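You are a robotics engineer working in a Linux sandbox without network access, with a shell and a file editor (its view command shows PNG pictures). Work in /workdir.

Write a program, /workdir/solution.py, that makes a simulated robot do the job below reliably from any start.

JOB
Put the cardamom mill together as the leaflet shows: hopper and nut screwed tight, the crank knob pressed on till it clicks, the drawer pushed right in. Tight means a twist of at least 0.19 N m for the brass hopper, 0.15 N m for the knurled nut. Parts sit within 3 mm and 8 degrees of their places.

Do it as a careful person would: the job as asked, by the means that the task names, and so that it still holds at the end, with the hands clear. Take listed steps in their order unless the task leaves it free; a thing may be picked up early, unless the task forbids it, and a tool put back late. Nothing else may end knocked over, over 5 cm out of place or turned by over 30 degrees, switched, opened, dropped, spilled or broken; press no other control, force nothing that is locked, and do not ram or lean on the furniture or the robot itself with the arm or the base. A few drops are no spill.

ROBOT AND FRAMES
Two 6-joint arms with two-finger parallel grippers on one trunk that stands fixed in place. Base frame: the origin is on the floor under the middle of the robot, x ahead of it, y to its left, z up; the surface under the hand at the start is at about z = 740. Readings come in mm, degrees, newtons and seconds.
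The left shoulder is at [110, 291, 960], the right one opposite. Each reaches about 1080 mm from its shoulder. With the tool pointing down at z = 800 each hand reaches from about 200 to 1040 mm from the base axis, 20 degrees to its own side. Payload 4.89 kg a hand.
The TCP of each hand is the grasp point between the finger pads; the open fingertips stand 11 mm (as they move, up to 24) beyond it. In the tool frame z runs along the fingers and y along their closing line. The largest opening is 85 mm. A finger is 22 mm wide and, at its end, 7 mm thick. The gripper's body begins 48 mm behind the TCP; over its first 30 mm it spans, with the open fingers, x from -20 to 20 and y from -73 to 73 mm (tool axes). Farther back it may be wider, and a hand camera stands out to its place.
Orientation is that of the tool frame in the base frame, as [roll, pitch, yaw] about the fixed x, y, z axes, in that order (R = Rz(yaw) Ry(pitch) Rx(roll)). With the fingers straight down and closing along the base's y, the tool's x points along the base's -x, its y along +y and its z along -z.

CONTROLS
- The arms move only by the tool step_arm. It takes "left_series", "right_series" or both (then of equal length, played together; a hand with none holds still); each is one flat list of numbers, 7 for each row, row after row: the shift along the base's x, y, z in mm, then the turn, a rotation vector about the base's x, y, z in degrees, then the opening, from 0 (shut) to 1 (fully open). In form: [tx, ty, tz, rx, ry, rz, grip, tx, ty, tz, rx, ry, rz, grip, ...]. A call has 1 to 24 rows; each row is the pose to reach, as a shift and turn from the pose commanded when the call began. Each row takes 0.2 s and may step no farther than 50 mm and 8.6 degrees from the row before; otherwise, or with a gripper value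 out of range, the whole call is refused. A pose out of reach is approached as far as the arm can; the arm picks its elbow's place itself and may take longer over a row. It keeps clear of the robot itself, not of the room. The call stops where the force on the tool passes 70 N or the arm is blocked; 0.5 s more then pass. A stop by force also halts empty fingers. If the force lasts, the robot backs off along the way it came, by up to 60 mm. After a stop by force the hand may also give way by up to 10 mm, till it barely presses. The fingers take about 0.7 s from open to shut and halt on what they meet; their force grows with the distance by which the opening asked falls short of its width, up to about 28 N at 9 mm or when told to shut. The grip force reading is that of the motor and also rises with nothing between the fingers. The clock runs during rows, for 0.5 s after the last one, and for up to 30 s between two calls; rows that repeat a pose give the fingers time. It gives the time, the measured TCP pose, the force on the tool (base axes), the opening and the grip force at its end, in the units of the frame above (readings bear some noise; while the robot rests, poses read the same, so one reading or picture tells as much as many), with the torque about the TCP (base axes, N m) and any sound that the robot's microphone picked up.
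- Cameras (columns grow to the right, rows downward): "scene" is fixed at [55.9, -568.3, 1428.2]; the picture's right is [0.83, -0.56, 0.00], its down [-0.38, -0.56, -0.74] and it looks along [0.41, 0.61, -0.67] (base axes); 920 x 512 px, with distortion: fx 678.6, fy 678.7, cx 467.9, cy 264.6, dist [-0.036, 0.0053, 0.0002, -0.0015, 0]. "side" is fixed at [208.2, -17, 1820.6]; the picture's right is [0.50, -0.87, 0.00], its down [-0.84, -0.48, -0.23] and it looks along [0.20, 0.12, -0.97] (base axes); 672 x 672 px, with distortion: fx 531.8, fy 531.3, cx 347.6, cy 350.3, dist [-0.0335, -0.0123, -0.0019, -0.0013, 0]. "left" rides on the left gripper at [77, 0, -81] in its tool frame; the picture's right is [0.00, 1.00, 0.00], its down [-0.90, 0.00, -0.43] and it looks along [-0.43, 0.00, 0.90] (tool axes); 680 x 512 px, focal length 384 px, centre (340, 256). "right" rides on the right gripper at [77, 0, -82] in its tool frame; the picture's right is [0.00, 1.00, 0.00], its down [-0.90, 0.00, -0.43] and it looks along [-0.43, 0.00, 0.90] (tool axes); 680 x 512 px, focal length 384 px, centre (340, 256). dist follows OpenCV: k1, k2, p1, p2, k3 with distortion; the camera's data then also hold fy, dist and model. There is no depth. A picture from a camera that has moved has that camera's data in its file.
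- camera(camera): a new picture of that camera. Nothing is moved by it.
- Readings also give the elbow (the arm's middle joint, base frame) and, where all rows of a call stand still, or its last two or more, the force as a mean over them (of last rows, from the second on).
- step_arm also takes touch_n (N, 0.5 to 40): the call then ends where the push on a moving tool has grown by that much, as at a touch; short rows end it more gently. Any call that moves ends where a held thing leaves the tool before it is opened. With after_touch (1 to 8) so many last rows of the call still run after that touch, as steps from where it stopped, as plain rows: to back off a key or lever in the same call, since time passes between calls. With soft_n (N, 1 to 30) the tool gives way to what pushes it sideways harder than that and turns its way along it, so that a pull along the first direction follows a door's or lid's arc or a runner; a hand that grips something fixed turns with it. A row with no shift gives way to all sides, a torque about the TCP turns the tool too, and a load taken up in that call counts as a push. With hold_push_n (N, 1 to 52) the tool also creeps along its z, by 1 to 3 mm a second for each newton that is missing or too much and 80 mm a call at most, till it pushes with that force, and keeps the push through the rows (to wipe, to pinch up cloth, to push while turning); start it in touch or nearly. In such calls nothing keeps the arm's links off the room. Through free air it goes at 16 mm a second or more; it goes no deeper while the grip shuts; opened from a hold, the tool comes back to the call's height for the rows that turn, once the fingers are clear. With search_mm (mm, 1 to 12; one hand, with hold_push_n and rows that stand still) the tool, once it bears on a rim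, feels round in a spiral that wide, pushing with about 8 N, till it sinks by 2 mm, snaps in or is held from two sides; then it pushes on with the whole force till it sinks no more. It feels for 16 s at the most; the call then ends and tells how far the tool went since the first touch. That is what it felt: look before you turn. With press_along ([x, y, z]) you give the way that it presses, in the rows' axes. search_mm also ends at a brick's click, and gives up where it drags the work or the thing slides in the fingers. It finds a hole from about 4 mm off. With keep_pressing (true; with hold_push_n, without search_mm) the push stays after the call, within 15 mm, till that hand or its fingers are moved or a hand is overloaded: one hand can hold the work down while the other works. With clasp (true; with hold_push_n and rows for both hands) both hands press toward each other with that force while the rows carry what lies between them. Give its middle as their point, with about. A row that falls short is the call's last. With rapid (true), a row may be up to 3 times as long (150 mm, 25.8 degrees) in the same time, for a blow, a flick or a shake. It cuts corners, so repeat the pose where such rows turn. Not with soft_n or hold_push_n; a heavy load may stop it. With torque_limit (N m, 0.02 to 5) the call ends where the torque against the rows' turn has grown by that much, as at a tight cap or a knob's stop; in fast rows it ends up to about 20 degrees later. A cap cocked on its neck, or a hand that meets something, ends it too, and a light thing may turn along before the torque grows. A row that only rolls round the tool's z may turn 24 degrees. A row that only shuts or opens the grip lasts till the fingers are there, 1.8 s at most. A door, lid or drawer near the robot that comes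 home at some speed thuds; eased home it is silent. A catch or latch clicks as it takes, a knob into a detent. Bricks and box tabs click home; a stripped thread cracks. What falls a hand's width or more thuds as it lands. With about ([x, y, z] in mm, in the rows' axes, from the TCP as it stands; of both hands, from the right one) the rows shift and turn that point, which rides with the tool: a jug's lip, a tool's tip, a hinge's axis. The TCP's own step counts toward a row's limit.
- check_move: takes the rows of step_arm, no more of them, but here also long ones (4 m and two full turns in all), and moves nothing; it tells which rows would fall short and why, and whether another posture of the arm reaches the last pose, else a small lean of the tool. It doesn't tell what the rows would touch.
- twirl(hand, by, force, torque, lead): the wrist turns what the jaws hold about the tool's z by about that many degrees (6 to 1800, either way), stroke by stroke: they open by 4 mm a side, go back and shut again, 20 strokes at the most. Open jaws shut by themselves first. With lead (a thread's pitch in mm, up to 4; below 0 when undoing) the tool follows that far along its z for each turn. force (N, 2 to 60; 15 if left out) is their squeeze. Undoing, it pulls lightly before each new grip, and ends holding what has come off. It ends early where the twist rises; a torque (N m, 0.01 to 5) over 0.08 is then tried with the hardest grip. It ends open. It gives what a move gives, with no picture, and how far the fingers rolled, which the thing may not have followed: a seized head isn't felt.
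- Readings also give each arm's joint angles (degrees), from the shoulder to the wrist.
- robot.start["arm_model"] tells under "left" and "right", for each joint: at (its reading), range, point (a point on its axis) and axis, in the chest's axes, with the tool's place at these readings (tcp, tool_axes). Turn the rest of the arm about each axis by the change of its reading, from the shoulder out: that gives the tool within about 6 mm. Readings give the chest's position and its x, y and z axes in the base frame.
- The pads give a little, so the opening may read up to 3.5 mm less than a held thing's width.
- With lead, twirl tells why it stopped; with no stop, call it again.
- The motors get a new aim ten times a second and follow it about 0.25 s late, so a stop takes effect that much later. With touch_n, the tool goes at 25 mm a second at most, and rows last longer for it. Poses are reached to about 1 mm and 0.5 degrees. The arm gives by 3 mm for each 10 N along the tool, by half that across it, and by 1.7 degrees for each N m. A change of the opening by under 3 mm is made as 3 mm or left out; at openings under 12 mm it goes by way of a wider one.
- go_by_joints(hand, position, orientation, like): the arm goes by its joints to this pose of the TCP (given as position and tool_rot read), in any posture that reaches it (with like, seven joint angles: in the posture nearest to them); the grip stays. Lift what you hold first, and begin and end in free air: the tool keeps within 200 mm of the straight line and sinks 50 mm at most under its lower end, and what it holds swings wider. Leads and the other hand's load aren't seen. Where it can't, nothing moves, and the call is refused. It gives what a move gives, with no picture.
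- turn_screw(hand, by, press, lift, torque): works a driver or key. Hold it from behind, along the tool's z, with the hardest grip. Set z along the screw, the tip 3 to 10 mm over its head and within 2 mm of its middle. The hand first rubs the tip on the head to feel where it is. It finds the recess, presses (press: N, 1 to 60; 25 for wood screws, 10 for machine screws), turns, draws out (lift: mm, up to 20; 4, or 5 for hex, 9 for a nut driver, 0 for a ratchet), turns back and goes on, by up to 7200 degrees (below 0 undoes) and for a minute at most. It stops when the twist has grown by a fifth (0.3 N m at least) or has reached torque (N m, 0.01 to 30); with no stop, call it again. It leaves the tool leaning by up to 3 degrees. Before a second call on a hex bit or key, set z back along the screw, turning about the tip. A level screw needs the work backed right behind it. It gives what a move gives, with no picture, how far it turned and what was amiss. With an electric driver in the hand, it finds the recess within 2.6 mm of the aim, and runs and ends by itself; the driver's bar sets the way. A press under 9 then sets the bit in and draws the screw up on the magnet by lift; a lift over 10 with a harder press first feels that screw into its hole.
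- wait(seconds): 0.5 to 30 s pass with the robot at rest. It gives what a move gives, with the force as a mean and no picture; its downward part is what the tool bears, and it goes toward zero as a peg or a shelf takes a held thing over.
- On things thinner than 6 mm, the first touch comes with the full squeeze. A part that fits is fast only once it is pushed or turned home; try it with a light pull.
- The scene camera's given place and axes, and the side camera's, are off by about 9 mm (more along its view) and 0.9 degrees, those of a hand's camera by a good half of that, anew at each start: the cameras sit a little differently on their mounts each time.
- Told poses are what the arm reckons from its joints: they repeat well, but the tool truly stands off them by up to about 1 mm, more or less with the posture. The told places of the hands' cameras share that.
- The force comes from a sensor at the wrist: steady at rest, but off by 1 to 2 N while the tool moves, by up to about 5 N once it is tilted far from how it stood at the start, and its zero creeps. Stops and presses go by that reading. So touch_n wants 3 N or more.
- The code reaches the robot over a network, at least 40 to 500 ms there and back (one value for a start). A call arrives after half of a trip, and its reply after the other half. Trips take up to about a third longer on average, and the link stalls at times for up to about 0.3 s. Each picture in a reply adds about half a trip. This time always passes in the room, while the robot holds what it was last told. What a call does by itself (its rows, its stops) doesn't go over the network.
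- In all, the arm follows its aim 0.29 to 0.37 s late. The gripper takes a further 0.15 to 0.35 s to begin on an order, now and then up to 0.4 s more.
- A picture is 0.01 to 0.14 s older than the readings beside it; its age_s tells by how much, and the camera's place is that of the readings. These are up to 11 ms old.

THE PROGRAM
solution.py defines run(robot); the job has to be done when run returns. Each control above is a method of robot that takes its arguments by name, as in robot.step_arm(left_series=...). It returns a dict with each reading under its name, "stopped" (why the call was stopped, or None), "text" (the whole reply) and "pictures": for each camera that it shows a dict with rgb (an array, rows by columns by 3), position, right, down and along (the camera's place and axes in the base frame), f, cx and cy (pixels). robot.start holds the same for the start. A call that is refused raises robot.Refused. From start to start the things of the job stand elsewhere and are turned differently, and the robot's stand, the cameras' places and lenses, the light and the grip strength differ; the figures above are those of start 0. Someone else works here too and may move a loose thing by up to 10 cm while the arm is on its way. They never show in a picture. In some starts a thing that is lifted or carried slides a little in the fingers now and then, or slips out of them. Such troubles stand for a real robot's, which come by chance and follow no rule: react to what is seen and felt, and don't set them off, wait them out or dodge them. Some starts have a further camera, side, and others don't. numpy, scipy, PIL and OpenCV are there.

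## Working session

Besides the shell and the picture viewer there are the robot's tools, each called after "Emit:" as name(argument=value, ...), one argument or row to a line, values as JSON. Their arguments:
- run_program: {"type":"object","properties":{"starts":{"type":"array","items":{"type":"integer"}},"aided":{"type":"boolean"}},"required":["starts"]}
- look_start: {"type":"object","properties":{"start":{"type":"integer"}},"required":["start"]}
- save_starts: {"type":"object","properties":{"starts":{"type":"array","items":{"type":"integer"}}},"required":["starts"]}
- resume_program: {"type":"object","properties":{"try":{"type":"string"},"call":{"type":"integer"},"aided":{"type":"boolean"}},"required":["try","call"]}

Start 0 reads:
clock: 0.0
left_position: [621.0, 495.8, 1103.4]
left_tool_rot: [-180.0, 0.0, 180.0]
left_contact_force: [0.0, 0.0, 0.0]
left_torque: [0.0, 0.0, 0.0]
left_opening: 85.2
left_grip_force: 0.0
left_joint angles: [-21.4, 8.1, 0.0, 87.1, 95.2, 90.0, -21.4]
left_elbow: [118.0, 435.2, 1381.1]
right_position: [554.9, -78.1, 1075.6]
right_tool_rot: [-180.0, 0.0, -180.0]
right_contact_force: [0.0, 0.0, 0.0]
right_torque: [0.0, 0.0, 0.0]
right_opening: 85.2
right_grip_force: 0.0
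right_joint angles: [21.8, 13.4, 0.0, 84.8, 98.2, 90.0, 21.8]
right_elbow: [149.0, -377.1, 1373.0]
chest position: [-0.0, 0.0, 960.1]
chest axes: [[1.0, 0.0, 0.0], [0.0, 1.0, 0.0], [0.0, 0.0, 1.0]]
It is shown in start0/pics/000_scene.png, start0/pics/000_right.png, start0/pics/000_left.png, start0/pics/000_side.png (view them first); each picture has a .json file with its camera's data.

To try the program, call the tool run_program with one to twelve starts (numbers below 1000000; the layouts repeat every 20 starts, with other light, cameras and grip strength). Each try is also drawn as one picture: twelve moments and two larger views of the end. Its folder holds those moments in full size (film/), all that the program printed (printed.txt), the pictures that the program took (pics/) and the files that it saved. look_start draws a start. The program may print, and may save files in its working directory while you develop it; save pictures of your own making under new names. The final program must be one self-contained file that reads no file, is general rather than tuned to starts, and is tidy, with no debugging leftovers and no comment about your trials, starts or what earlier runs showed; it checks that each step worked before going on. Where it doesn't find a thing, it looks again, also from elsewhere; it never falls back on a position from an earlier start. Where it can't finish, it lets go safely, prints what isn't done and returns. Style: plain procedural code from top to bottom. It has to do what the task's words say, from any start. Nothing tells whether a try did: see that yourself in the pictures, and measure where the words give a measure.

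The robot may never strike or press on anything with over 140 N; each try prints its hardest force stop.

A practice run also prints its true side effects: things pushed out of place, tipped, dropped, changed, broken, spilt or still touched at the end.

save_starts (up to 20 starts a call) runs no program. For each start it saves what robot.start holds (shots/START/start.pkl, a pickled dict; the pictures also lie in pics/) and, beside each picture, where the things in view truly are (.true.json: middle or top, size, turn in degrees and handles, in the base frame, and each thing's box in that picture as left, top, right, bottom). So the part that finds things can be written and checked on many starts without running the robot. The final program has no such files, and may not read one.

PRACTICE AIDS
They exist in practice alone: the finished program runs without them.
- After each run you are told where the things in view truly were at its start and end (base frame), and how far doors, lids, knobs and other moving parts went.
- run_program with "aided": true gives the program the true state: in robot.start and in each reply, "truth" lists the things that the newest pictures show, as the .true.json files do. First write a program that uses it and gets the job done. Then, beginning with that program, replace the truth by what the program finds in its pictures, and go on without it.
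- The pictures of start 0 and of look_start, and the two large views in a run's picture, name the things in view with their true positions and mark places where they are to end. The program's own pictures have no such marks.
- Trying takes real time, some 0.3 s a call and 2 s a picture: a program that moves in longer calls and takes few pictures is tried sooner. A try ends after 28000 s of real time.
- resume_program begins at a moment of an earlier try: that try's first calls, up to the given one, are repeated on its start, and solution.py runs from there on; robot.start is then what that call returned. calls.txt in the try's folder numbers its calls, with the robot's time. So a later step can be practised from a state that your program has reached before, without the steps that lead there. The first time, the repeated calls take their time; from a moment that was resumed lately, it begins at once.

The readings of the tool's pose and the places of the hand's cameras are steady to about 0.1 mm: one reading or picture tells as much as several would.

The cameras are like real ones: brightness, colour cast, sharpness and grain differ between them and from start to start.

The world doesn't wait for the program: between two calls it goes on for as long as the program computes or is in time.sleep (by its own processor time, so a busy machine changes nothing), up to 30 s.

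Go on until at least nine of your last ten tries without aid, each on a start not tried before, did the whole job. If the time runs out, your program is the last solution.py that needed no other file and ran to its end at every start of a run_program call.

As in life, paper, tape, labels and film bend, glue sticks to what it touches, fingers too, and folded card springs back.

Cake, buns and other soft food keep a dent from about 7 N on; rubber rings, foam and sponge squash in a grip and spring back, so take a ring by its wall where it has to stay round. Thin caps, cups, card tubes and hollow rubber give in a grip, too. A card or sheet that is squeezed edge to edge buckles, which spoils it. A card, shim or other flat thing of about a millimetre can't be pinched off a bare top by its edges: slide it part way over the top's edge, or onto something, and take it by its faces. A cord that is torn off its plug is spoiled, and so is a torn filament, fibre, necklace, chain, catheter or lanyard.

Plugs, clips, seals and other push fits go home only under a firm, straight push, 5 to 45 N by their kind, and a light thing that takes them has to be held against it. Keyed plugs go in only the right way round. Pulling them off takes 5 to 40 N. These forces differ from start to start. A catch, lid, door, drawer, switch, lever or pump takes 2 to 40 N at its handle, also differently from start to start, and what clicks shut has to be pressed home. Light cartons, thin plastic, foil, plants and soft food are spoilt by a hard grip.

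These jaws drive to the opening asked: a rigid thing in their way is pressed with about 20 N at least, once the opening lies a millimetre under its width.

```bash
cd /workdir; ls -laR . | head -60; nproc; free -g; python3 -c "import numpy, scipy, cv2, PIL; print(numpy.__version__, scipy.__version__, cv2.__version__, PIL.__version__)"; python3 --version
```

```text
.:
total 16
drwxr-xr-x  4 agent agent 4096 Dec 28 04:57 .
drwxr-xr-x 22 root  root  4096 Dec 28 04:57 ..
drwxr-xr-x  2 agent agent 4096 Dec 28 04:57 pics
drwxr-xr-x  3 agent agent 4096 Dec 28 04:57 start0

./pics:
total 8
drwxr-xr-x 2 agent agent 4096 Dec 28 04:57 .
drwxr-xr-x 4 agent agent 4096 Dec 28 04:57 ..

./start0:
total 12
drwxr-xr-x 3 agent agent 4096 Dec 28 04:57 .
drwxr-xr-x 4 agent agent 4096 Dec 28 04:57 ..
drwxr-xr-x 2 agent agent 4096 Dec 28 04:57 pics

./start0/pics:
total 2348
drwxr-xr-x 2 agent agent   4096 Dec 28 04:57 .
drwxr-xr-x 3 agent agent   4096 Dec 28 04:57 ..
-rw-r--r-- 1 agent agent    190 Jan  1  1970 000_left.json
-rw-r--r-- 1 agent agent 480497 Jan  1  1970 000_left.png
-rw-r--r-- 1 agent agent    190 Jan  1  1970 000_right.json
-rw-r--r-- 1 agent agent 542073 Jan  1  1970 000_right.png
-rw-r--r-- 1 agent agent    272 Jan  1  1970 000_scene.json
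-rw-r--r-- 1 agent agent 705104 Jan  1  1970 000_scene.png
-rw-r--r-- 1 agent agent    276 Jan  1  1970 000_side.json
-rw-r--r-- 1 agent agent 639097 Jan  1  1970 000_side.png
2
               total        used        free      shared  buff/cache   available
Mem:               3           0           3           0           0           3
Swap:              0           0           0
2.3.5 1.16.1 4.12.0 12.3.0
Python 3.13.15
```

View /workdir/start0/pics/000_scene.png

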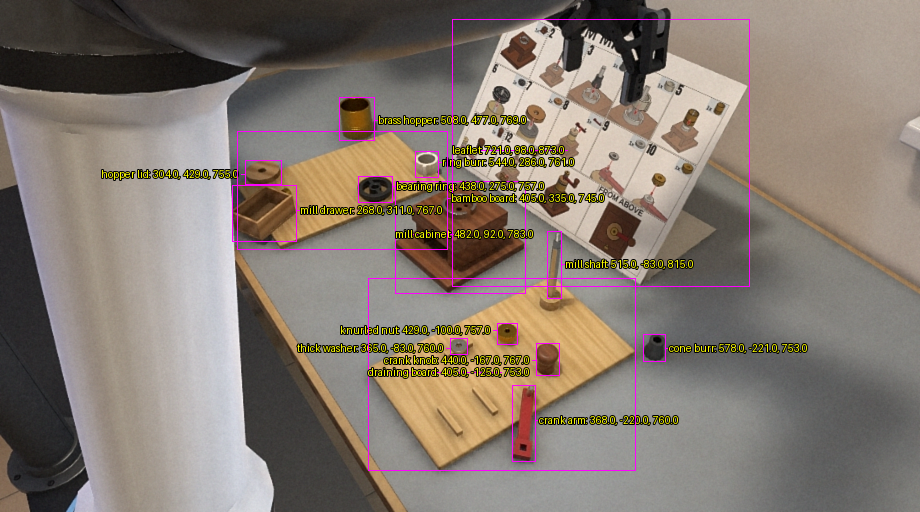

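View /workdir/start0/pics/000_right.png

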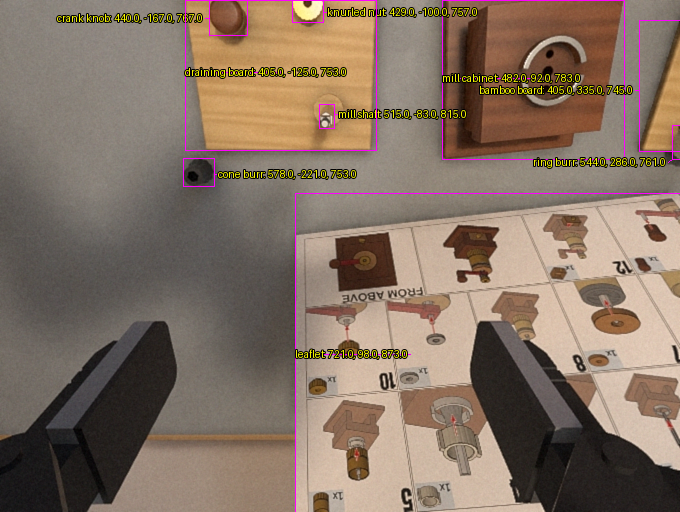

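View /workdir/start0/pics/000_left.png

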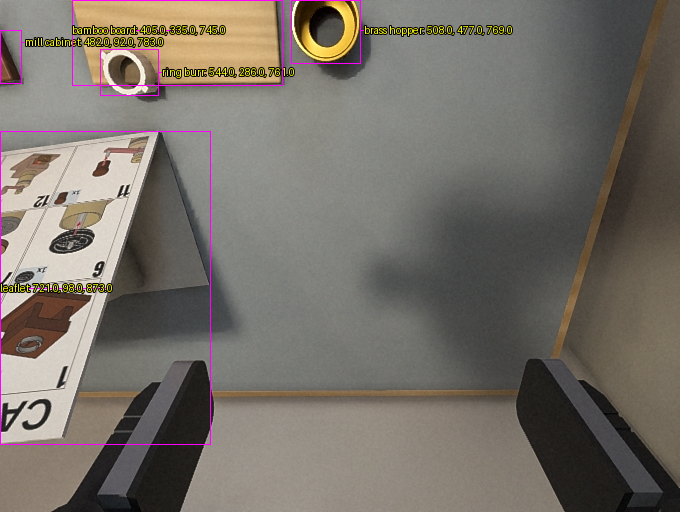

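View /workdir/start0/pics/000_side.png

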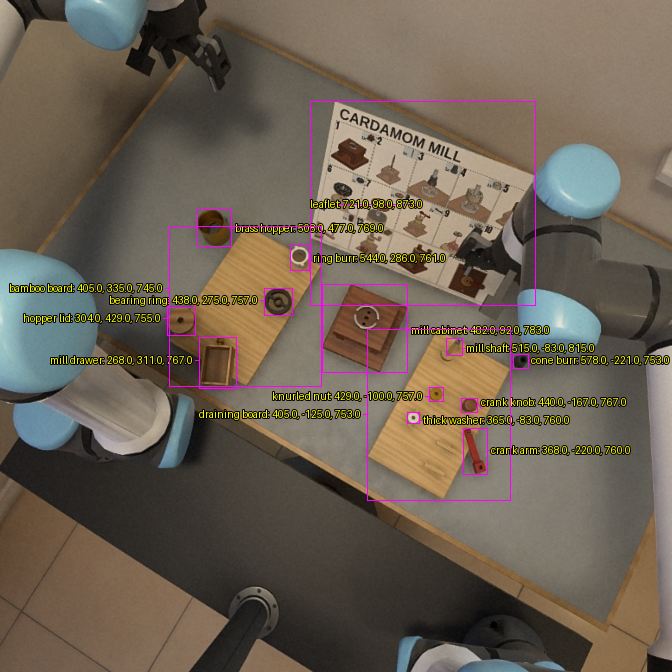

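Emit:
save_starts(
  starts=[0,1,2,3,4,5,6,7,8,9,10,11,12,13,14,15,16,17,18,19],
)

```text
shots/0: start.pkl, pics/000_scene.true.json, pics/000_right.true.json, pics/000_left.true.json, pics/000_side.true.json
shots/1: start.pkl, pics/000_scene.true.json, pics/000_right.true.json, pics/000_left.true.json, pics/000_side.true.json
shots/2: start.pkl, pics/000_scene.true.json, pics/000_right.true.json, pics/000_left.true.json, pics/000_side.true.json
shots/3: start.pkl, pics/000_scene.true.json, pics/000_right.true.json, pics/000_left.true.json, pics/000_side.true.json
shots/4: start.pkl, pics/000_scene.true.json, pics/000_right.true.json, pics/000_left.true.json, pics/000_side.true.json
shots/5: start.pkl, pics/000_scene.true.json, pics/000_right.true.json, pics/000_left.true.json, pics/000_side.true.json
shots/6: start.pkl, pics/000_scene.true.json, pics/000_right.true.json, pics/000_left.true.json, pics/000_side.true.json
shots/7: start.pkl, pics/000_scene.true.json, pics/000_right.true.json, pics/000_left.true.json, pics/000_side.true.json
shots/8: start.pkl, pics/000_scene.true.json, pics/000_right.true.json, pics/000_left.true.json, pics/000_side.true.json
shots/9: start.pkl, pics/000_scene.true.json, pics/000_right.true.json, pics/000_left.true.json, pics/000_side.true.json
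shots/10: start.pkl, pics/000_scene.true.json, pics/000_right.true.json, pics/000_left.true.json, pics/000_side.true.json
shots/11: start.pkl, pics/000_scene.true.json, pics/000_right.true.json, pics/000_left.true.json, pics/000_side.true.json
shots/12: start.pkl, pics/000_scene.true.json, pics/000_right.true.json, pics/000_left.true.json, pics/000_side.true.json
shots/13: start.pkl, pics/000_scene.true.json, pics/000_right.true.json, pics/000_left.true.json, pics/000_side.true.json
shots/14: start.pkl, pics/000_scene.true.json, pics/000_right.true.json, pics/000_left.true.json, pics/000_side.true.json
shots/15: start.pkl, pics/000_scene.true.json, pics/000_right.true.json, pics/000_left.true.json, pics/000_side.true.json
shots/16: start.pkl, pics/000_scene.true.json, pics/000_right.true.json, pics/000_left.true.json, pics/000_side.true.json
shots/17: start.pkl, pics/000_scene.true.json, pics/000_right.true.json, pics/000_left.true.json, pics/000_side.true.json
shots/18: start.pkl, pics/000_scene.true.json, pics/000_right.true.json, pics/000_left.true.json, pics/000_side.true.json
shots/19: start.pkl, pics/000_scene.true.json, pics/000_right.true.json, pics/000_left.true.json, pics/000_side.true.json
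```

```bash
cd /workdir; cat start0/pics/*.json; ls -R shots | head -40
```

```text
{"position": [543.2, 495.9, 1184.8], "right": [0.0, 1.0, 0.0016], "down": [0.9021, -0.0007, 0.4314], "along": [0.4314, 0.0015, -0.9021], "f": 383.8, "cx": 340.0, "cy": 256.0, "age_s": 0.122}{"position": [478.9, -78.4, 1156.8], "right": [0.0007, 1.0, 0.002], "down": [0.9024, -0.0015, 0.431], "along": [0.431, 0.0015, -0.9024], "f": 383.8, "cx": 340.0, "cy": 256.0, "age_s": 0.126}{"position": [55.9, -568.3, 1428.2], "right": [0.8291, -0.5591, 0.0], "down": [-0.3751, -0.5563, -0.7414], "along": [0.4145, 0.6148, -0.671], "f": 678.6, "cx": 467.9, "cy": 264.6, "fy": 678.7, "dist": [-0.036, 0.0053, 0.0002, -0.0015, 0], "model": "radial", "age_s": 0.13}{"position": [208.2, -17.0, 1820.6], "right": [0.4974, -0.8675, 0.0], "down": [-0.8436, -0.4837, -0.2333], "along": [0.2024, 0.116, -0.9724], "f": 531.8, "cx": 347.6, "cy": 350.3, "fy": 531.3, "dist": [-0.0335, -0.0123, -0.0019, -0.0013, 0], "model": "radial", "age_s": 0.116}shots:
0
1
10
11
12
13
14
15
16
17
18
19
2
3
4
5
6
7
8
9

shots/0:
pics
start.pkl

shots/0/pics:
000_left.json
000_left.png
000_left.true.json
000_right.json
000_right.png
000_right.true.json
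000_scene.json
000_scene.png
000_scene.true.json
000_side.json
000_side.png
000_side.true.json
```

```bash
cd /workdir; cat shots/0/pics/000_side.true.json; echo; python3 -c "
import pickle
s=pickle.load(open('shots/0/start.pkl','rb'))
for k,v in s.items():
    if k=='pictures':
        for c,p in v.items(): print(c,{a:(b if a!='rgb' else b.shape) for a,b in p.items()})
    else: print(k,':',v)
"
```

```text
{"time_s": 0.0, "things": [{"name": "mill cabinet", "centre": [482.0, 92.0, 783.0], "size": [130.0, 150.0, 86.0], "yaw": -84.0, "tilt": 0, "foot_top_z": [740.0, 826.0], "box": [322, 284, 407, 372]}, {"name": "mill shaft", "centre": [515.0, -83.0, 815.0], "size": [10.0, 12.0, 130.0], "yaw": -90.0, "tilt": 0, "foot_top_z": [750.0, 879.0], "box": [446, 338, 462, 355]}, {"name": "cone burr", "centre": [578.0, -221.0, 753.0], "size": [27.0, 25.0, 26.0], "yaw": -50.0, "tilt": 0, "foot_top_z": [740.0, 766.0], "box": [513, 354, 528, 368]}, {"name": "ring burr", "centre": [544.0, 286.0, 761.0], "size": [48.0, 39.0, 22.0], "yaw": -132.0, "tilt": 0, "foot_top_z": [750.0, 772.0], "box": [290, 245, 309, 270]}, {"name": "bearing ring", "centre": [438.0, 275.0, 757.0], "size": [57.0, 57.0, 14.0], "yaw": -95.0, "tilt": 0, "foot_top_z": [750.0, 764.0], "box": [264, 288, 292, 315]}, {"name": "hopper lid", "centre": [304.0, 429.0, 755.0], "size": [57.0, 57.0, 10.0], "yaw": -54.0, "tilt": 0, "foot_top_z": [750.0, 760.0], "box": [167, 307, 195, 335]}, {"name": "crank arm", "centre": [368.0, -220.0, 760.0], "size": [88.0, 20.0, 24.0], "yaw": 47.0, "tilt": 12, "foot_top_z": [740.0, 780.0], "box": [463, 428, 487, 474]}, {"name": "thick washer", "centre": [365.0, -83.0, 760.0], "size": [22.0, 22.0, 4.0], "yaw": -90.0, "tilt": 0, "foot_top_z": [758.0, 762.0], "box": [407, 412, 419, 423]}, {"name":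 "mill drawer", "centre": [268.0, 311.0, 767.0], "size": [56.0, 98.0, 35.0], "yaw": 116.0, "tilt": 0, "foot_top_z": [750.0, 785.0], "box": [199, 337, 236, 388]}, {"name": "brass hopper", "centre": [508.0, 477.0, 769.0], "size": [58.0, 58.0, 58.0], "yaw": -60.0, "tilt": 0, "foot_top_z": [740.0, 798.0], "box": [197, 209, 231, 246]}, {"name": "knurled nut", "centre": [429.0, -100.0, 757.0], "size": [26.0, 26.0, 15.0], "yaw": 13.0, "tilt": 0, "foot_top_z": [750.0, 765.0], "box": [429, 387, 443, 401]}, {"name": "crank knob", "centre": [440.0, -167.0, 767.0], "size": [28.0, 28.0, 34.0], "yaw": 90.0, "tilt": 0, "foot_top_z": [750.0, 784.0], "box": [461, 398, 477, 412]}, {"name": "leaflet", "centre": [721.0, 98.0, 873.0], "size": [420.0, 193.0, 265.0], "yaw": -83.0, "tilt": 0, "foot_top_z": [740.0, 1005.0], "box": [310, 101, 535, 305]}, {"name": "draining board", "centre": [405.0, -125.0, 753.0], "size": [170.0, 300.0, 27.0], "yaw": -90.0, "tilt": 0, "foot_top_z": [740.0, 767.0], "box": [367, 329, 510, 500]}, {"name": "bamboo board", "centre": [405.0, 335.0, 745.0], "size": [190.0, 300.0, 10.0], "yaw": -90.0, "tilt": 0, "foot_top_z": [740.0, 750.0], "box": [169, 226, 321, 386]}]}
stopped : None
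text : clock: 0.0
left_position: [621.0, 495.8, 1103.4]
left_tool_rot: [-180.0, 0.0, 180.0]
left_contact_force: [0.0, 0.0, 0.0]
left_torque: [0.0, 0.0, 0.0]
left_opening: 85.2
left_grip_force: 0.0
left_joint angles: [-21.4, 8.1, 0.0, 87.1, 95.2, 90.0, -21.4]
left_elbow: [118.0, 435.2, 1381.1]
right_position: [554.9, -78.1, 1075.6]
right_tool_rot: [-180.0, 0.0, -180.0]
right_contact_force: [0.0, 0.0, 0.0]
right_torque: [0.0, 0.0, 0.0]
right_opening: 85.2
right_grip_force: 0.0
right_joint angles: [21.8, 13.4, 0.0, 84.8, 98.2, 90.0, 21.8]
right_elbow: [149.0, -377.1, 1373.0]
chest position: [-0.0, 0.0, 960.1]
chest axes: [[1.0, 0.0, 0.0], [0.0, 1.0, 0.0], [0.0, 0.0, 1.0]]
clock : 0.0
left_position : [621.0, 495.8, 1103.4]
left_tool_rot : [-180.0, 0.0, 180.0]
left_contact_force : [0.0, 0.0, 0.0]
left_torque : [0.0, 0.0, 0.0]
left_opening : 85.2
left_grip_force : 0.0
left_joint angles : [-21.4, 8.1, 0.0, 87.1, 95.2, 90.0, -21.4]
left_elbow : [118.0, 435.2, 1381.1]
right_position : [554.9, -78.1, 1075.6]
right_tool_rot : [-180.0, 0.0, -180.0]
right_contact_force : [0.0, 0.0, 0.0]
right_torque : [0.0, 0.0, 0.0]
right_opening : 85.2
right_grip_force : 0.0
right_joint angles : [21.8, 13.4, 0.0, 84.8, 98.2, 90.0, 21.8]
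right_elbow : [149.0, -377.1, 1373.0]
chest position : [-0.0, 0.0, 960.1]
chest axes : [[1.0, 0.0, 0.0], [0.0, 1.0, 0.0], [0.0, 0.0, 1.0]]
scene {'position': array([  55.9, -568.3, 1428.2]), 'right': array([ 0.8291, -0.5591,  0.    ]), 'down': array([-0.3751, -0.5563, -0.7414]), 'along': array([ 0.4145,  0.6148, -0.671 ]), 'f': 678.6, 'cx': 467.9, 'cy': 264.6, 'fy': 678.7, 'dist': array([-0.036 ,  0.0053,  0.0002, -0.0015,  0.    ]), 'model': 'radial', 'age_s': 0.13, 'rgb': (512, 920, 3)}
right {'position': array([ 478.9,  -78.4, 1156.8]), 'right': array([7.e-04, 1.e+00, 2.e-03]), 'down': array([ 0.9024, -0.0015,  0.431 ]), 'along': array([ 0.431 ,  0.0015, -0.9024]), 'f': 383.8, 'cx': 340.0, 'cy': 256.0, 'age_s': 0.126, 'rgb': (512, 680, 3)}
left {'position': array([ 543.2,  495.9, 1184.8]), 'right': array([0.    , 1.    , 0.0016]), 'down': array([ 9.021e-01, -7.000e-04,  4.314e-01]), 'along': array([ 0.4314,  0.0015, -0.9021]), 'f': 383.8, 'cx': 340.0, 'cy': 256.0, 'age_s': 0.122, 'rgb': (512, 680, 3)}
side {'position': array([ 208.2,  -17. , 1820.6]), 'right': array([ 0.4974, -0.8675,  0.    ]), 'down': array([-0.8436, -0.4837, -0.2333]), 'along': array([ 0.2024,  0.116 , -0.9724]), 'f': 531.8, 'cx': 347.6, 'cy': 350.3, 'fy': 531.3, 'dist': array([-0.0335, -0.0123, -0.0019, -0.0013,  0.    ]), 'model': 'radial', 'age_s': 0.116, 'rgb': (672, 672, 3)}
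arm_model : {'left': {'at': [-21.39, 8.05, 0.0, 87.13, 95.19, 90.0, -21.37], 'range': [[-170.0, 170.0], [-95.0, 112.0], [0.0, 0.0], [2.0, 164.0], [-66.0, 273.0], [-170.0, 170.0], [-175.0, 175.0]], 'point': [[60.0, 420.0, 0.0], [110.3, 291.5, 0.0], [110.3, 291.5, 0.0], [118.0, 435.2, 420.8], [481.5, 577.6, 385.4], [527.8, 459.3, 385.4], [621.0, 495.8, 285.4]], 'axis': [[0.0, 0.0, -1.0], [-0.3647, 0.9311, 0.0], [0.0, 0.0, 0.0], [-0.3647, 0.9311, 0.0], [0.3647, -0.9311, 0.0], [0.9311, 0.3647, 0.0001], [-0.0001, 0.0, 1.0]], 'slides': [False, False, False, False, False, False, False], 'tcp': [621.0, 495.8, 143.3], 'tool_axes': [[-1.0, -0.0002, -0.0001], [-0.0002, 1.0, 0.0], [0.0001, 0.0, -1.0]]}, 'right': {'at': [21.75, 13.4, 0.0, 84.8, 98.18, 89.96, 21.79], 'range': [[-170.0, 170.0], [-95.0, 112.0], [0.0, 0.0], [2.0, 164.0], [-66.0, 273.0], [-170.0, 170.0], [-175.0, 175.0]], 'point': [[60.0, -420.0, 0.0], [8.9, -291.8, 0.0], [8.9, -291.8, 0.0], [148.9, -377.0, 413.4], [509.2, -233.2, 357.6], [462.2, -115.3, 357.6], [555.0, -78.1, 257.6]], 'axis': [[0.0, 0.0, 1.0], [-0.3706, 0.9288, 0.0], [0.0, 0.0, 0.0], [-0.3706, 0.9288, 0.0], [0.3706, -0.9288, 0.0], [-0.9288, -0.3706, 0.0002], [-0.0005, 0.0006, -1.0]], 'slides': [False, False, False, False, False, False, False], 'tcp': [554.9, -78.1, 115.5], 'tool_axes': [[-1.0, 0.0006, 0.0005], [0.0006, 1.0, 0.0006], [-0.0005, 0.0006, -1.0]]}}
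```

```bash
cd /workdir; mkdir -p v; python3 -c "
from PIL import Image
for cam,sz in (('scene',(920,512)),('side',(672,672))):
  for part in range(2):
    ims=[Image.open(f'shots/{i}/pics/000_{cam}.png') for i in range(part*10,part*10+10)]
    W,H=ims[0].size
    s=0.6 if cam=='scene' else 0.62
    w,h=int(W*s),int(H*s)
    nc=3 if cam=='scene' else 4
    M=Image.new('RGB',(w*nc,h*((10+nc-1)//nc)))
    for k,im in enumerate(ims): M.paste(im.resize((w,h),Image.LANCZOS),((k%nc)*w,(k//nc)*h))
    M.save(f'v/m_{cam}{part}.png')
"
```

```text
(no output)
```

View /workdir/v/m_scene0.png

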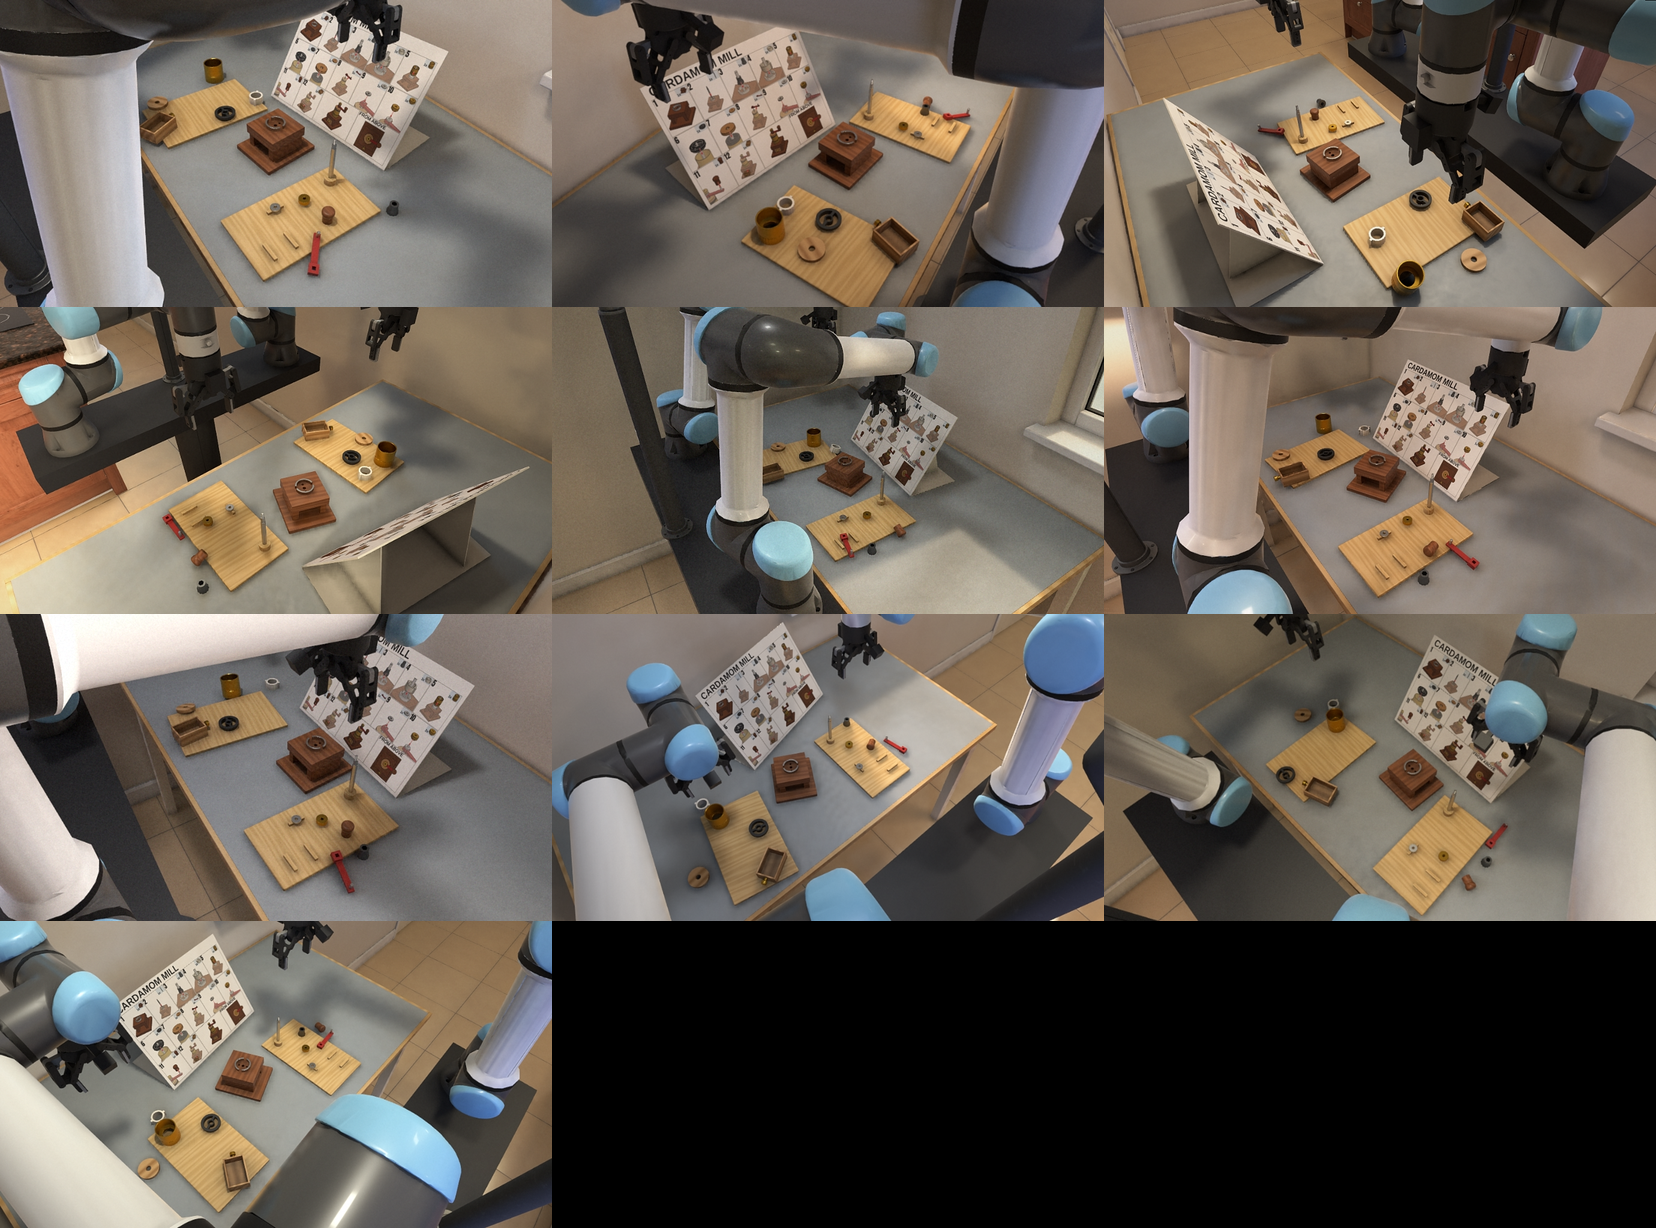

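View /workdir/v/m_side1.png

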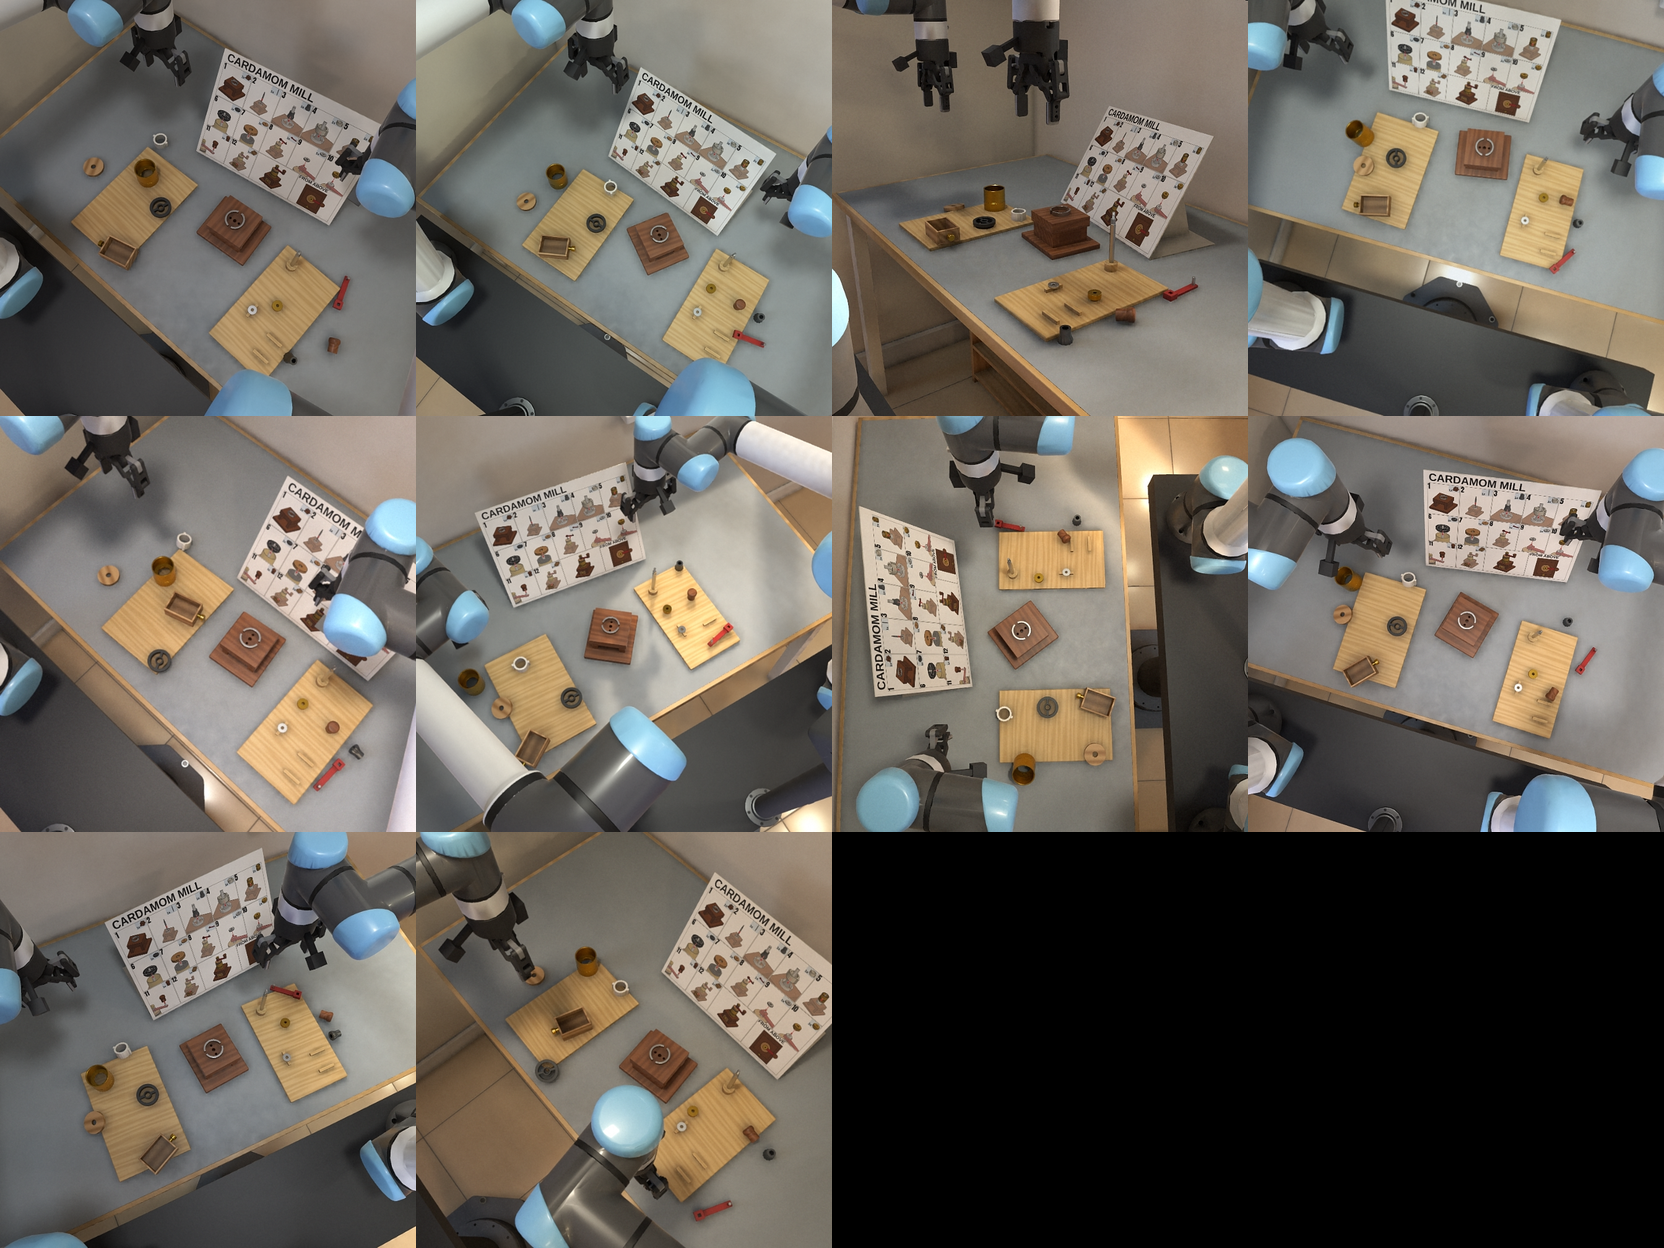

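```bash
cd /workdir; cat > tru.py <<'E'
import json,glob
def truth(i):
    d={}
    for f in sorted(glob.glob(f'/workdir/shots/{i}/pics/*.true.json')):
        for t in json.load(open(f))['things']: d[t['name']]=t
    return d
if __name__=='__main__':
    T=[truth(i) for i in range(20)]
    names=[]
    for t in T:
        for n in t:
            if n not in names: names.append(n)
    for n in names:
        print(n)
        print('  '+' | '.join(f"{i}:"+(' '.join(str(int(x)) for x in t[n]['centre'])+f" y{int(t[n]['yaw'])}"+(f" t{t[n]['tilt']}" if t[n]['tilt'] else '')+f" f{int(t[n]['foot_top_z'][0])}" if n in t else '-') for i,t in enumerate(T)))
        print('  sizes',set(tuple(t[n]['size']) for t in T if n in t))
E
python3 tru.py
```

```text
mill cabinet
  0:482 92 783 y-84 f740 | 1:484 44 783 y174 f740 | 2:535 24 783 y10 f740 | 3:677 -21 783 y67 f740 | 4:493 -4 783 y-161 f740 | 5:533 -39 783 y-62 f740 | 6:604 -51 783 y-87 f740 | 7:570 8 783 y-117 f740 | 8:522 62 783 y-6 f740 | 9:598 -5 783 y-65 f740 | 10:515 33 783 y3 f740 | 11:475 -41 783 y-33 f740 | 12:725 7 783 y173 f740 | 13:618 28 783 y-170 f740 | 14:511 4 783 y-84 f740 | 15:504 84 783 y-129 f740 | 16:538 -111 783 y-54 f740 | 17:488 -53 783 y-104 f740 | 18:449 -59 783 y-85 f740 | 19:759 -30 783 y9 f740
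  sizes {(130.0, 150.0, 86.0)}
mill shaft
  0:515 -83 815 y-90 f750 | 1:515 -133 815 y-90 f750 | 2:550 -147 815 y-93 f750 | 3:715 -183 815 y-90 f750 | 4:515 -183 815 y-90 f750 | 5:565 -233 815 y-90 f750 | 6:615 -183 815 y-90 f750 | 7:615 -183 815 y-90 f750 | 8:515 -83 815 y-90 f750 | 9:615 -183 815 y-90 f750 | 10:531 -140 815 y-93 f750 | 11:515 -233 815 y-90 f750 | 12:715 -183 815 y-90 f750 | 13:615 -133 815 y-90 f750 | 14:565 -183 815 y-90 f750 | 15:568 -92 815 y-89 f750 | 16:565 -283 815 y-90 f750 | 17:505 -245 815 y-91 f750 | 18:515 -233 815 y-90 f750 | 19:843 -188 815 y-93 f750
  sizes {(10.0, 12.0, 130.0)}
cone burr
  0:578 -221 753 y-50 f740 | 1:389 -239 763 y-95 f750 | 2:417 -297 751 y172 t100 f731 | 3:705 -352 753 y105 f740 | 4:366 -332 753 y6 f740 | 5:414 -383 753 y-131 f740 | 6:542 -323 753 y-2 f740 | 7:639 -278 763 y-95 f750 | 8:473 -246 753 y-47 f740 | 9:583 -271 763 y-124 f750 | 10:350 -272 758 y-28 t28 f738 | 11:445 -381 753 y26 f740 | 12:485 -324 753 y164 f740 | 13:499 -280 753 y-16 f740 | 14:489 -344 751 y169 t100 f731 | 15:598 -201 763 y90 f750 | 16:379 -441 753 y129 f740 | 17:578 -332 753 y-116 f740 | 18:369 -386 752 y-26 t98 f733 | 19:802 -361 753 y-112 f740
  sizes {(27.0, 25.0, 26.0)}
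ring burr
  0:544 286 761 y-132 f750 | 1:516 254 761 y93 f750 | 2:556 267 761 y-165 f750 | 3:714 188 761 y-88 f750 | 4:562 168 759 y-155 t23 f737 | 5:662 225 751 y-5 f740 | 6:700 323 751 y135 f740 | 7:671 280 751 y44 f740 | 8:563 456 751 y-167 f740 | 9:684 266 751 y-90 f740 | 10:590 362 751 y-83 f740 | 11:541 166 761 y41 f750 | 12:718 175 761 y76 f750 | 13:666 228 757 y115 t21 f737 | 14:622 329 756 y-138 t17 f737 | 15:549 340 761 y73 f750 | 16:589 101 761 y156 f750 | 17:566 147 757 y-97 t22 f739 | 18:565 155 758 y55 t23 f736 | 19:830 194 761 y113 f750
  sizes {(48.0, 39.0, 22.0)}
bearing ring
  0:438 275 757 y-95 f750 | 1:416 233 757 y-91 f750 | 2:404 233 757 y-78 f750 | 3:642 213 757 y7 f750 | 4:442 183 757 y-59 f750 | 5:467 163 757 y173 f750 | 6:489 204 757 y82 f750 | 7:490 189 757 y-100 f750 | 8:273 345 757 y-97 f750 | 9:553 176 757 y-69 f750 | 10:437 219 757 y-20 f750 | 11:425 137 757 y-90 f750 | 12:623 186 757 y-90 f750 | 13:540 262 757 y15 f750 | 14:339 138 757 y-154 f750 | 15:397 265 757 y92 f750 | 16:475 87 757 y-90 f750 | 17:425 137 757 y-90 f750 | 18:425 137 757 y-90 f750 | 19:543 140 755 y155 t20 f736
  sizes {(57.0, 57.0, 14.0)}
hopper lid
  0:304 429 755 y-54 f750 | 1:406 314 755 y-22 f750 | 2:406 431 745 y-5 f740 | 3:607 314 755 y-13 f750 | 4:383 308 755 y110 f750 | 5:347 250 755 y-59 f750 | 6:415 342 753 y-53 t17 f736 | 7:477 398 745 y104 f740 | 8:465 505 745 y-48 f740 | 9:580 378 745 y93 f740 | 10:410 453 745 y29 f740 | 11:371 356 745 y-14 f740 | 12:621 348 751 y-92 t12 f740 | 13:494 345 755 y171 f750 | 14:417 407 745 y69 f740 | 15:466 436 753 y-151 t17 f737 | 16:353 212 755 y2 f750 | 17:414 300 751 y-60 t12 f738 | 18:416 286 753 y80 t18 f739 | 19:686 389 745 y94 f740
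  sizes {(57.0, 57.0, 10.0)}
crank arm
  0:368 -220 760 y47 t12 f740 | 1:304 -279 759 y-126 t10 f740 | 2:614 -249 757 y-51 t9 f740 | 3:515 -324 752 y1 f740 | 4:312 -286 762 y-106 f750 | 5:530 -389 758 y98 t8 f740 | 6:477 -339 758 y-103 t8 f740 | 7:460 -344 752 y10 f740 | 8:556 -224 752 y0 f740 | 9:503 -305 762 y-84 f750 | 10:560 -277 752 y15 f740 | 11:379 -384 758 y-77 t9 f740 | 12:772 -327 752 y2 f740 | 13:386 -263 762 y-33 f750 | 14:407 -328 752 y175 f740 | 15:349 -177 770 y102 f758 | 16:573 -426 758 y164 t7 f740 | 17:486 -413 752 y-21 f740 | 18:539 -322 762 y47 f750 | 19:619 -361 752 y-22 f740
  sizes {(88.0, 20.0, 24.0)}
thick washer
  0:365 -83 760 y-90 f758 | 1:365 -133 760 y-90 f758 | 2:400 -140 760 y-93 f758 | 3:565 -183 760 y-90 f758 | 4:365 -183 760 y-90 f758 | 5:415 -233 760 y-90 f758 | 6:465 -183 760 y-90 f758 | 7:465 -183 760 y-90 f758 | 8:365 -83 760 y-90 f758 | 9:465 -183 760 y-90 f758 | 10:381 -133 760 y-93 f758 | 11:365 -233 760 y-90 f758 | 12:565 -183 760 y-90 f758 | 13:465 -133 760 y-90 f758 | 14:415 -183 760 y-90 f758 | 15:418 -95 760 y-89 f758 | 16:415 -283 760 y-90 f758 | 17:355 -242 760 y-91 f758 | 18:365 -233 760 y-90 f758 | 19:693 -181 760 y-93 f758
  sizes {(22.0, 22.0, 4.0)}
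mill drawer
  0:268 311 767 y116 f750 | 1:276 206 767 y72 f750 | 2:326 363 767 y1 f750 | 3:487 222 767 y151 f750 | 4:267 148 767 y-94 f750 | 5:323 117 767 y-96 f750 | 6:388 218 767 y95 f750 | 7:364 229 767 y-147 f750 | 8:305 231 766 y-161 t9 f740 | 9:398 225 767 y57 f750 | 10:275 222 767 y-166 f750 | 11:304 182 767 y28 f750 | 12:503 168 767 y-4 f750 | 13:391 285 767 y-166 f750 | 14:477 178 767 y15 f750 | 15:320 420 767 y-145 f750 | 16:351 74 767 y69 f750 | 17:280 189 767 y47 f750 | 18:280 157 767 y25 f750 | 19:662 195 767 y-106 f750
  sizes {(56.0, 98.0, 35.0)}
brass hopper
  0:508 477 769 y-60 f740 | 1:502 325 779 y89 f750 | 2:565 396 776 y-20 t16 f738 | 3:712 281 779 y92 f750 | 4:519 258 779 y83 f750 | 5:551 332 769 y-49 f740 | 6:569 351 774 y-81 t11 f739 | 7:590 266 779 y80 f750 | 8:510 380 779 y90 f750 | 9:610 280 779 y90 f750 | 10:482 308 779 y-165 f750 | 11:481 320 769 y161 f740 | 12:708 279 779 y90 f750 | 13:576 376 776 y-77 t17 f738 | 14:513 293 779 y135 f750 | 15:566 476 769 y144 f740 | 16:538 241 777 y-18 t20 f737 | 17:515 311 774 y164 t11 f739 | 18:510 230 779 y90 f750 | 19:810 308 779 y-44 f750
  sizes {(58.0, 58.0, 58.0)}
knurled nut
  0:429 -100 757 y13 f750 | 1:412 -142 757 y-155 f750 | 2:452 -143 757 y-137 f750 | 3:566 -251 757 y-50 f750 | 4:434 -215 757 y-172 f750 | 5:490 -233 757 y90 f750 | 6:512 -214 757 y-19 f750 | 7:556 -217 757 y79 f750 | 8:403 -155 757 y10 f750 | 9:527 -224 757 y168 f750 | 10:427 -173 757 y173 f750 | 11:440 -233 757 y90 f750 | 12:605 -259 757 y9 f750 | 13:541 -167 757 y-107 f750 | 14:490 -183 757 y90 f750 | 15:493 -94 757 y91 f750 | 16:492 -268 757 y-97 f750 | 17:403 -272 757 y-162 f750 | 18:454 -275 757 y-1 f750 | 19:738 -172 757 y-73 f750
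  sizes {(26.0, 26.0, 15.0)}
crank knob
  0:440 -167 767 y90 f750 | 1:400 -284 753 y180 t83 f732 | 2:471 -228 767 y87 f750 | 3:643 -321 758 y-86 t115 f737 | 4:476 -323 757 y-85 t113 f737 | 5:474 -339 763 y-60 t83 f742 | 6:540 -267 767 y90 f750 | 7:506 -273 763 y-58 t84 f748 | 8:395 -244 753 y140 t83 f732 | 9:554 -339 753 y-90 t83 f732 | 10:439 -331 753 y110 t83 f732 | 11:440 -317 767 y90 f750 | 12:611 -338 753 y-154 t83 f732 | 13:549 -230 763 y-92 t84 f748 | 14:490 -267 767 y90 f750 | 15:495 -178 767 y91 f750 | 16:419 -387 763 y-121 t83 f744 | 17:364 -338 763 y-20 t84 f748 | 18:428 -390 753 y-31 t82 f732 | 19:800 -301 763 y-95 t83 f747
  sizes {(28.0, 28.0, 34.0)}
leaflet
  0:721 98 873 y-83 f740 | 1:718 124 873 y-101 f740 | 2:787 45 873 y-89 f740 | 3:- | 4:742 -5 873 y-96 f740 | 5:758 -38 873 y-91 f740 | 6:806 -32 873 y-90 f740 | 7:845 -83 873 y-71 f740 | 8:742 45 873 y-95 f740 | 9:855 -22 873 y-82 f740 | 10:754 69 873 y-83 f740 | 11:709 22 873 y-96 f740 | 12:- | 13:838 138 873 y-88 f740 | 14:739 -55 873 y-89 f740 | 15:798 63 873 y-97 f740 | 16:801 -167 873 y-82 f740 | 17:754 -78 873 y-81 f740 | 18:734 -152 873 y-84 f740 | 19:-
  sizes {(420.0, 193.0, 265.0)}
draining board
  0:405 -125 753 y-90 f740 | 1:405 -175 753 y-90 f740 | 2:438 -184 753 y-93 f740 | 3:605 -225 753 y-90 f740 | 4:405 -225 753 y-90 f740 | 5:455 -275 753 y-90 f740 | 6:505 -225 753 y-90 f740 | 7:505 -225 753 y-90 f740 | 8:405 -125 753 y-90 f740 | 9:505 -225 753 y-90 f740 | 10:419 -177 753 y-93 f740 | 11:405 -275 753 y-90 f740 | 12:605 -225 753 y-90 f740 | 13:505 -175 753 y-90 f740 | 14:455 -225 753 y-90 f740 | 15:459 -136 753 y-89 f740 | 16:455 -325 753 y-90 f740 | 17:394 -285 753 y-91 f740 | 18:405 -275 753 y-90 f740 | 19:731 -225 753 y-93 f740
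  sizes {(170.0, 300.0, 27.0)}
bamboo board
  0:405 335 745 y-90 f740 | 1:396 281 745 y-91 f740 | 2:455 285 745 y-90 f740 | 3:608 233 745 y-88 f740 | 4:- | 5:452 187 745 y-85 f740 | 6:495 232 745 y-95 f740 | 7:479 240 745 y-100 f740 | 8:405 335 745 y-90 f740 | 9:505 235 745 y-90 f740 | 10:405 285 745 y-90 f740 | 11:405 185 745 y-90 f740 | 12:603 234 745 y-90 f740 | 13:506 270 745 y-93 f740 | 14:456 224 745 y-87 f740 | 15:455 335 745 y-90 f740 | 16:455 135 745 y-90 f740 | 17:405 185 745 y-90 f740 | 18:405 185 745 y-90 f740 | 19:695 232 745 y-92 f740
  sizes {(190.0, 300.0, 10.0)}
```

```bash
cd /workdir; cat > lib0.py <<'E'
import numpy as np, pickle
from scipy.spatial.transform import Rotation as Rot
S={}
def upd(r):
    S.update(r); return r
def pose(h):
    return np.array(S[h+'_position'],float), Rot.from_euler('xyz',S[h+'_tool_rot'],degrees=True).as_matrix()
CMD={}
GRIP={'left':1.0,'right':1.0}
def init(robot):
    upd(robot.start)
    for h in ('left','right'):
        CMD[h]=pose(h); GRIP[h]=min(1.0,S[h+'_opening']/85)
def go(robot,h,p,R=None,grip=None,step=45,**kw):
    p0,R0=pose(h)
    p=np.array(p,float)
    if R is None: R=R0
    if grip is not None: GRIP[h]=grip
    rv=Rot.from_matrix(R@R0.T).as_rotvec(degrees=True)
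    n=int(max(1,np.ceil(np.linalg.norm(p-p0)/step),np.ceil(np.linalg.norm(rv)/8)))
    m=min(n,24)
    rows=[]
    for i in range(1,m+1):
        rows+=list((p-p0)*i/n)+list(rv*i/n)+[GRIP[h]]
    r=upd(robot.step_arm(**{h+'_series':[float(x) for x in rows]},**kw))
    if m<n and not r['stopped']: return go(robot,h,p,R,step=step,**kw)
    return r
def down(yaw=0):
    return Rot.from_euler('z',yaw,degrees=True).as_matrix()@np.diag([-1.,1,-1])
def look(target,along,dist,right):
    a=np.array(along,float);a/=np.linalg.norm(a)
    r=np.array(right,float);r-=a*(r@a);r/=np.linalg.norm(r)
    d=np.cross(a,r)
    C=np.array([r,d,a]).T
    Ct=np.array([[0,1,0],[-0.902,0,-0.431],[-0.431,0,0.902]]).T
    R=Rot.from_matrix(C@Ct.T).as_matrix()
    return np.array(target)-a*dist-R@np.array([77,0,-81.]),R
E
cat lib0.py > solution.py; cat >> solution.py <<'E'
def run(robot):
    init(robot)
    T={t['name']:t for t in robot.start['truth']}
    print(robot.start['truth'][0])
    L=T['leaflet']; c=np.array(L['centre']); y=np.radians(L['yaw']); u=np.array([np.cos(y),np.sin(y),0]); w=np.array([-np.sin(y),np.cos(y),0])
    n=w*np.cos(np.radians(35))+np.array([0,0,-1])*np.sin(np.radians(35))
    up=w*np.sin(np.radians(35))+np.array([0,0,1])*np.cos(np.radians(35))
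    first=True
    for b in (70,-20,-80):
        for a in ((130,0,-130) if b!=-20 else (-130,0,130)):
            p,R=look(c+u*a+up*b,n+np.array([0,0,-0.25]),175,-u)
            r=go(robot,'right',p,R) if a>=0 or True else None
            if first: print(r['text'], r['pictures'].keys()); first=False
            print(a,b,p,r['right_position'],r['stopped'],r['clock'])
            r=robot.camera(camera='right')
    print(r.keys())
E
python3 -c "
import solution,numpy as np
c=np.array([721,98,873.]);y=np.radians(-83); u=np.array([np.cos(y),np.sin(y),0]); w=np.array([-np.sin(y),np.cos(y),0])
n=w*np.cos(np.radians(35))+np.array([0,0,-1])*np.sin(np.radians(35))
up=w*np.sin(np.radians(35))+np.array([0,0,1])*np.cos(np.radians(35))
print(solution.look(c+up*-80,n+np.array([0,0,-0.25]),175,-u))
"
```

```text
(array([651.67418809,  89.48786063, 880.55641583]), array([[-9.36731920e-01, -1.21869343e-01,  3.28148096e-01],
       [-1.15016218e-01,  9.92546152e-01,  4.02915198e-02],
       [-3.30612430e-01, -2.77555756e-17, -9.43766614e-01]]))
```

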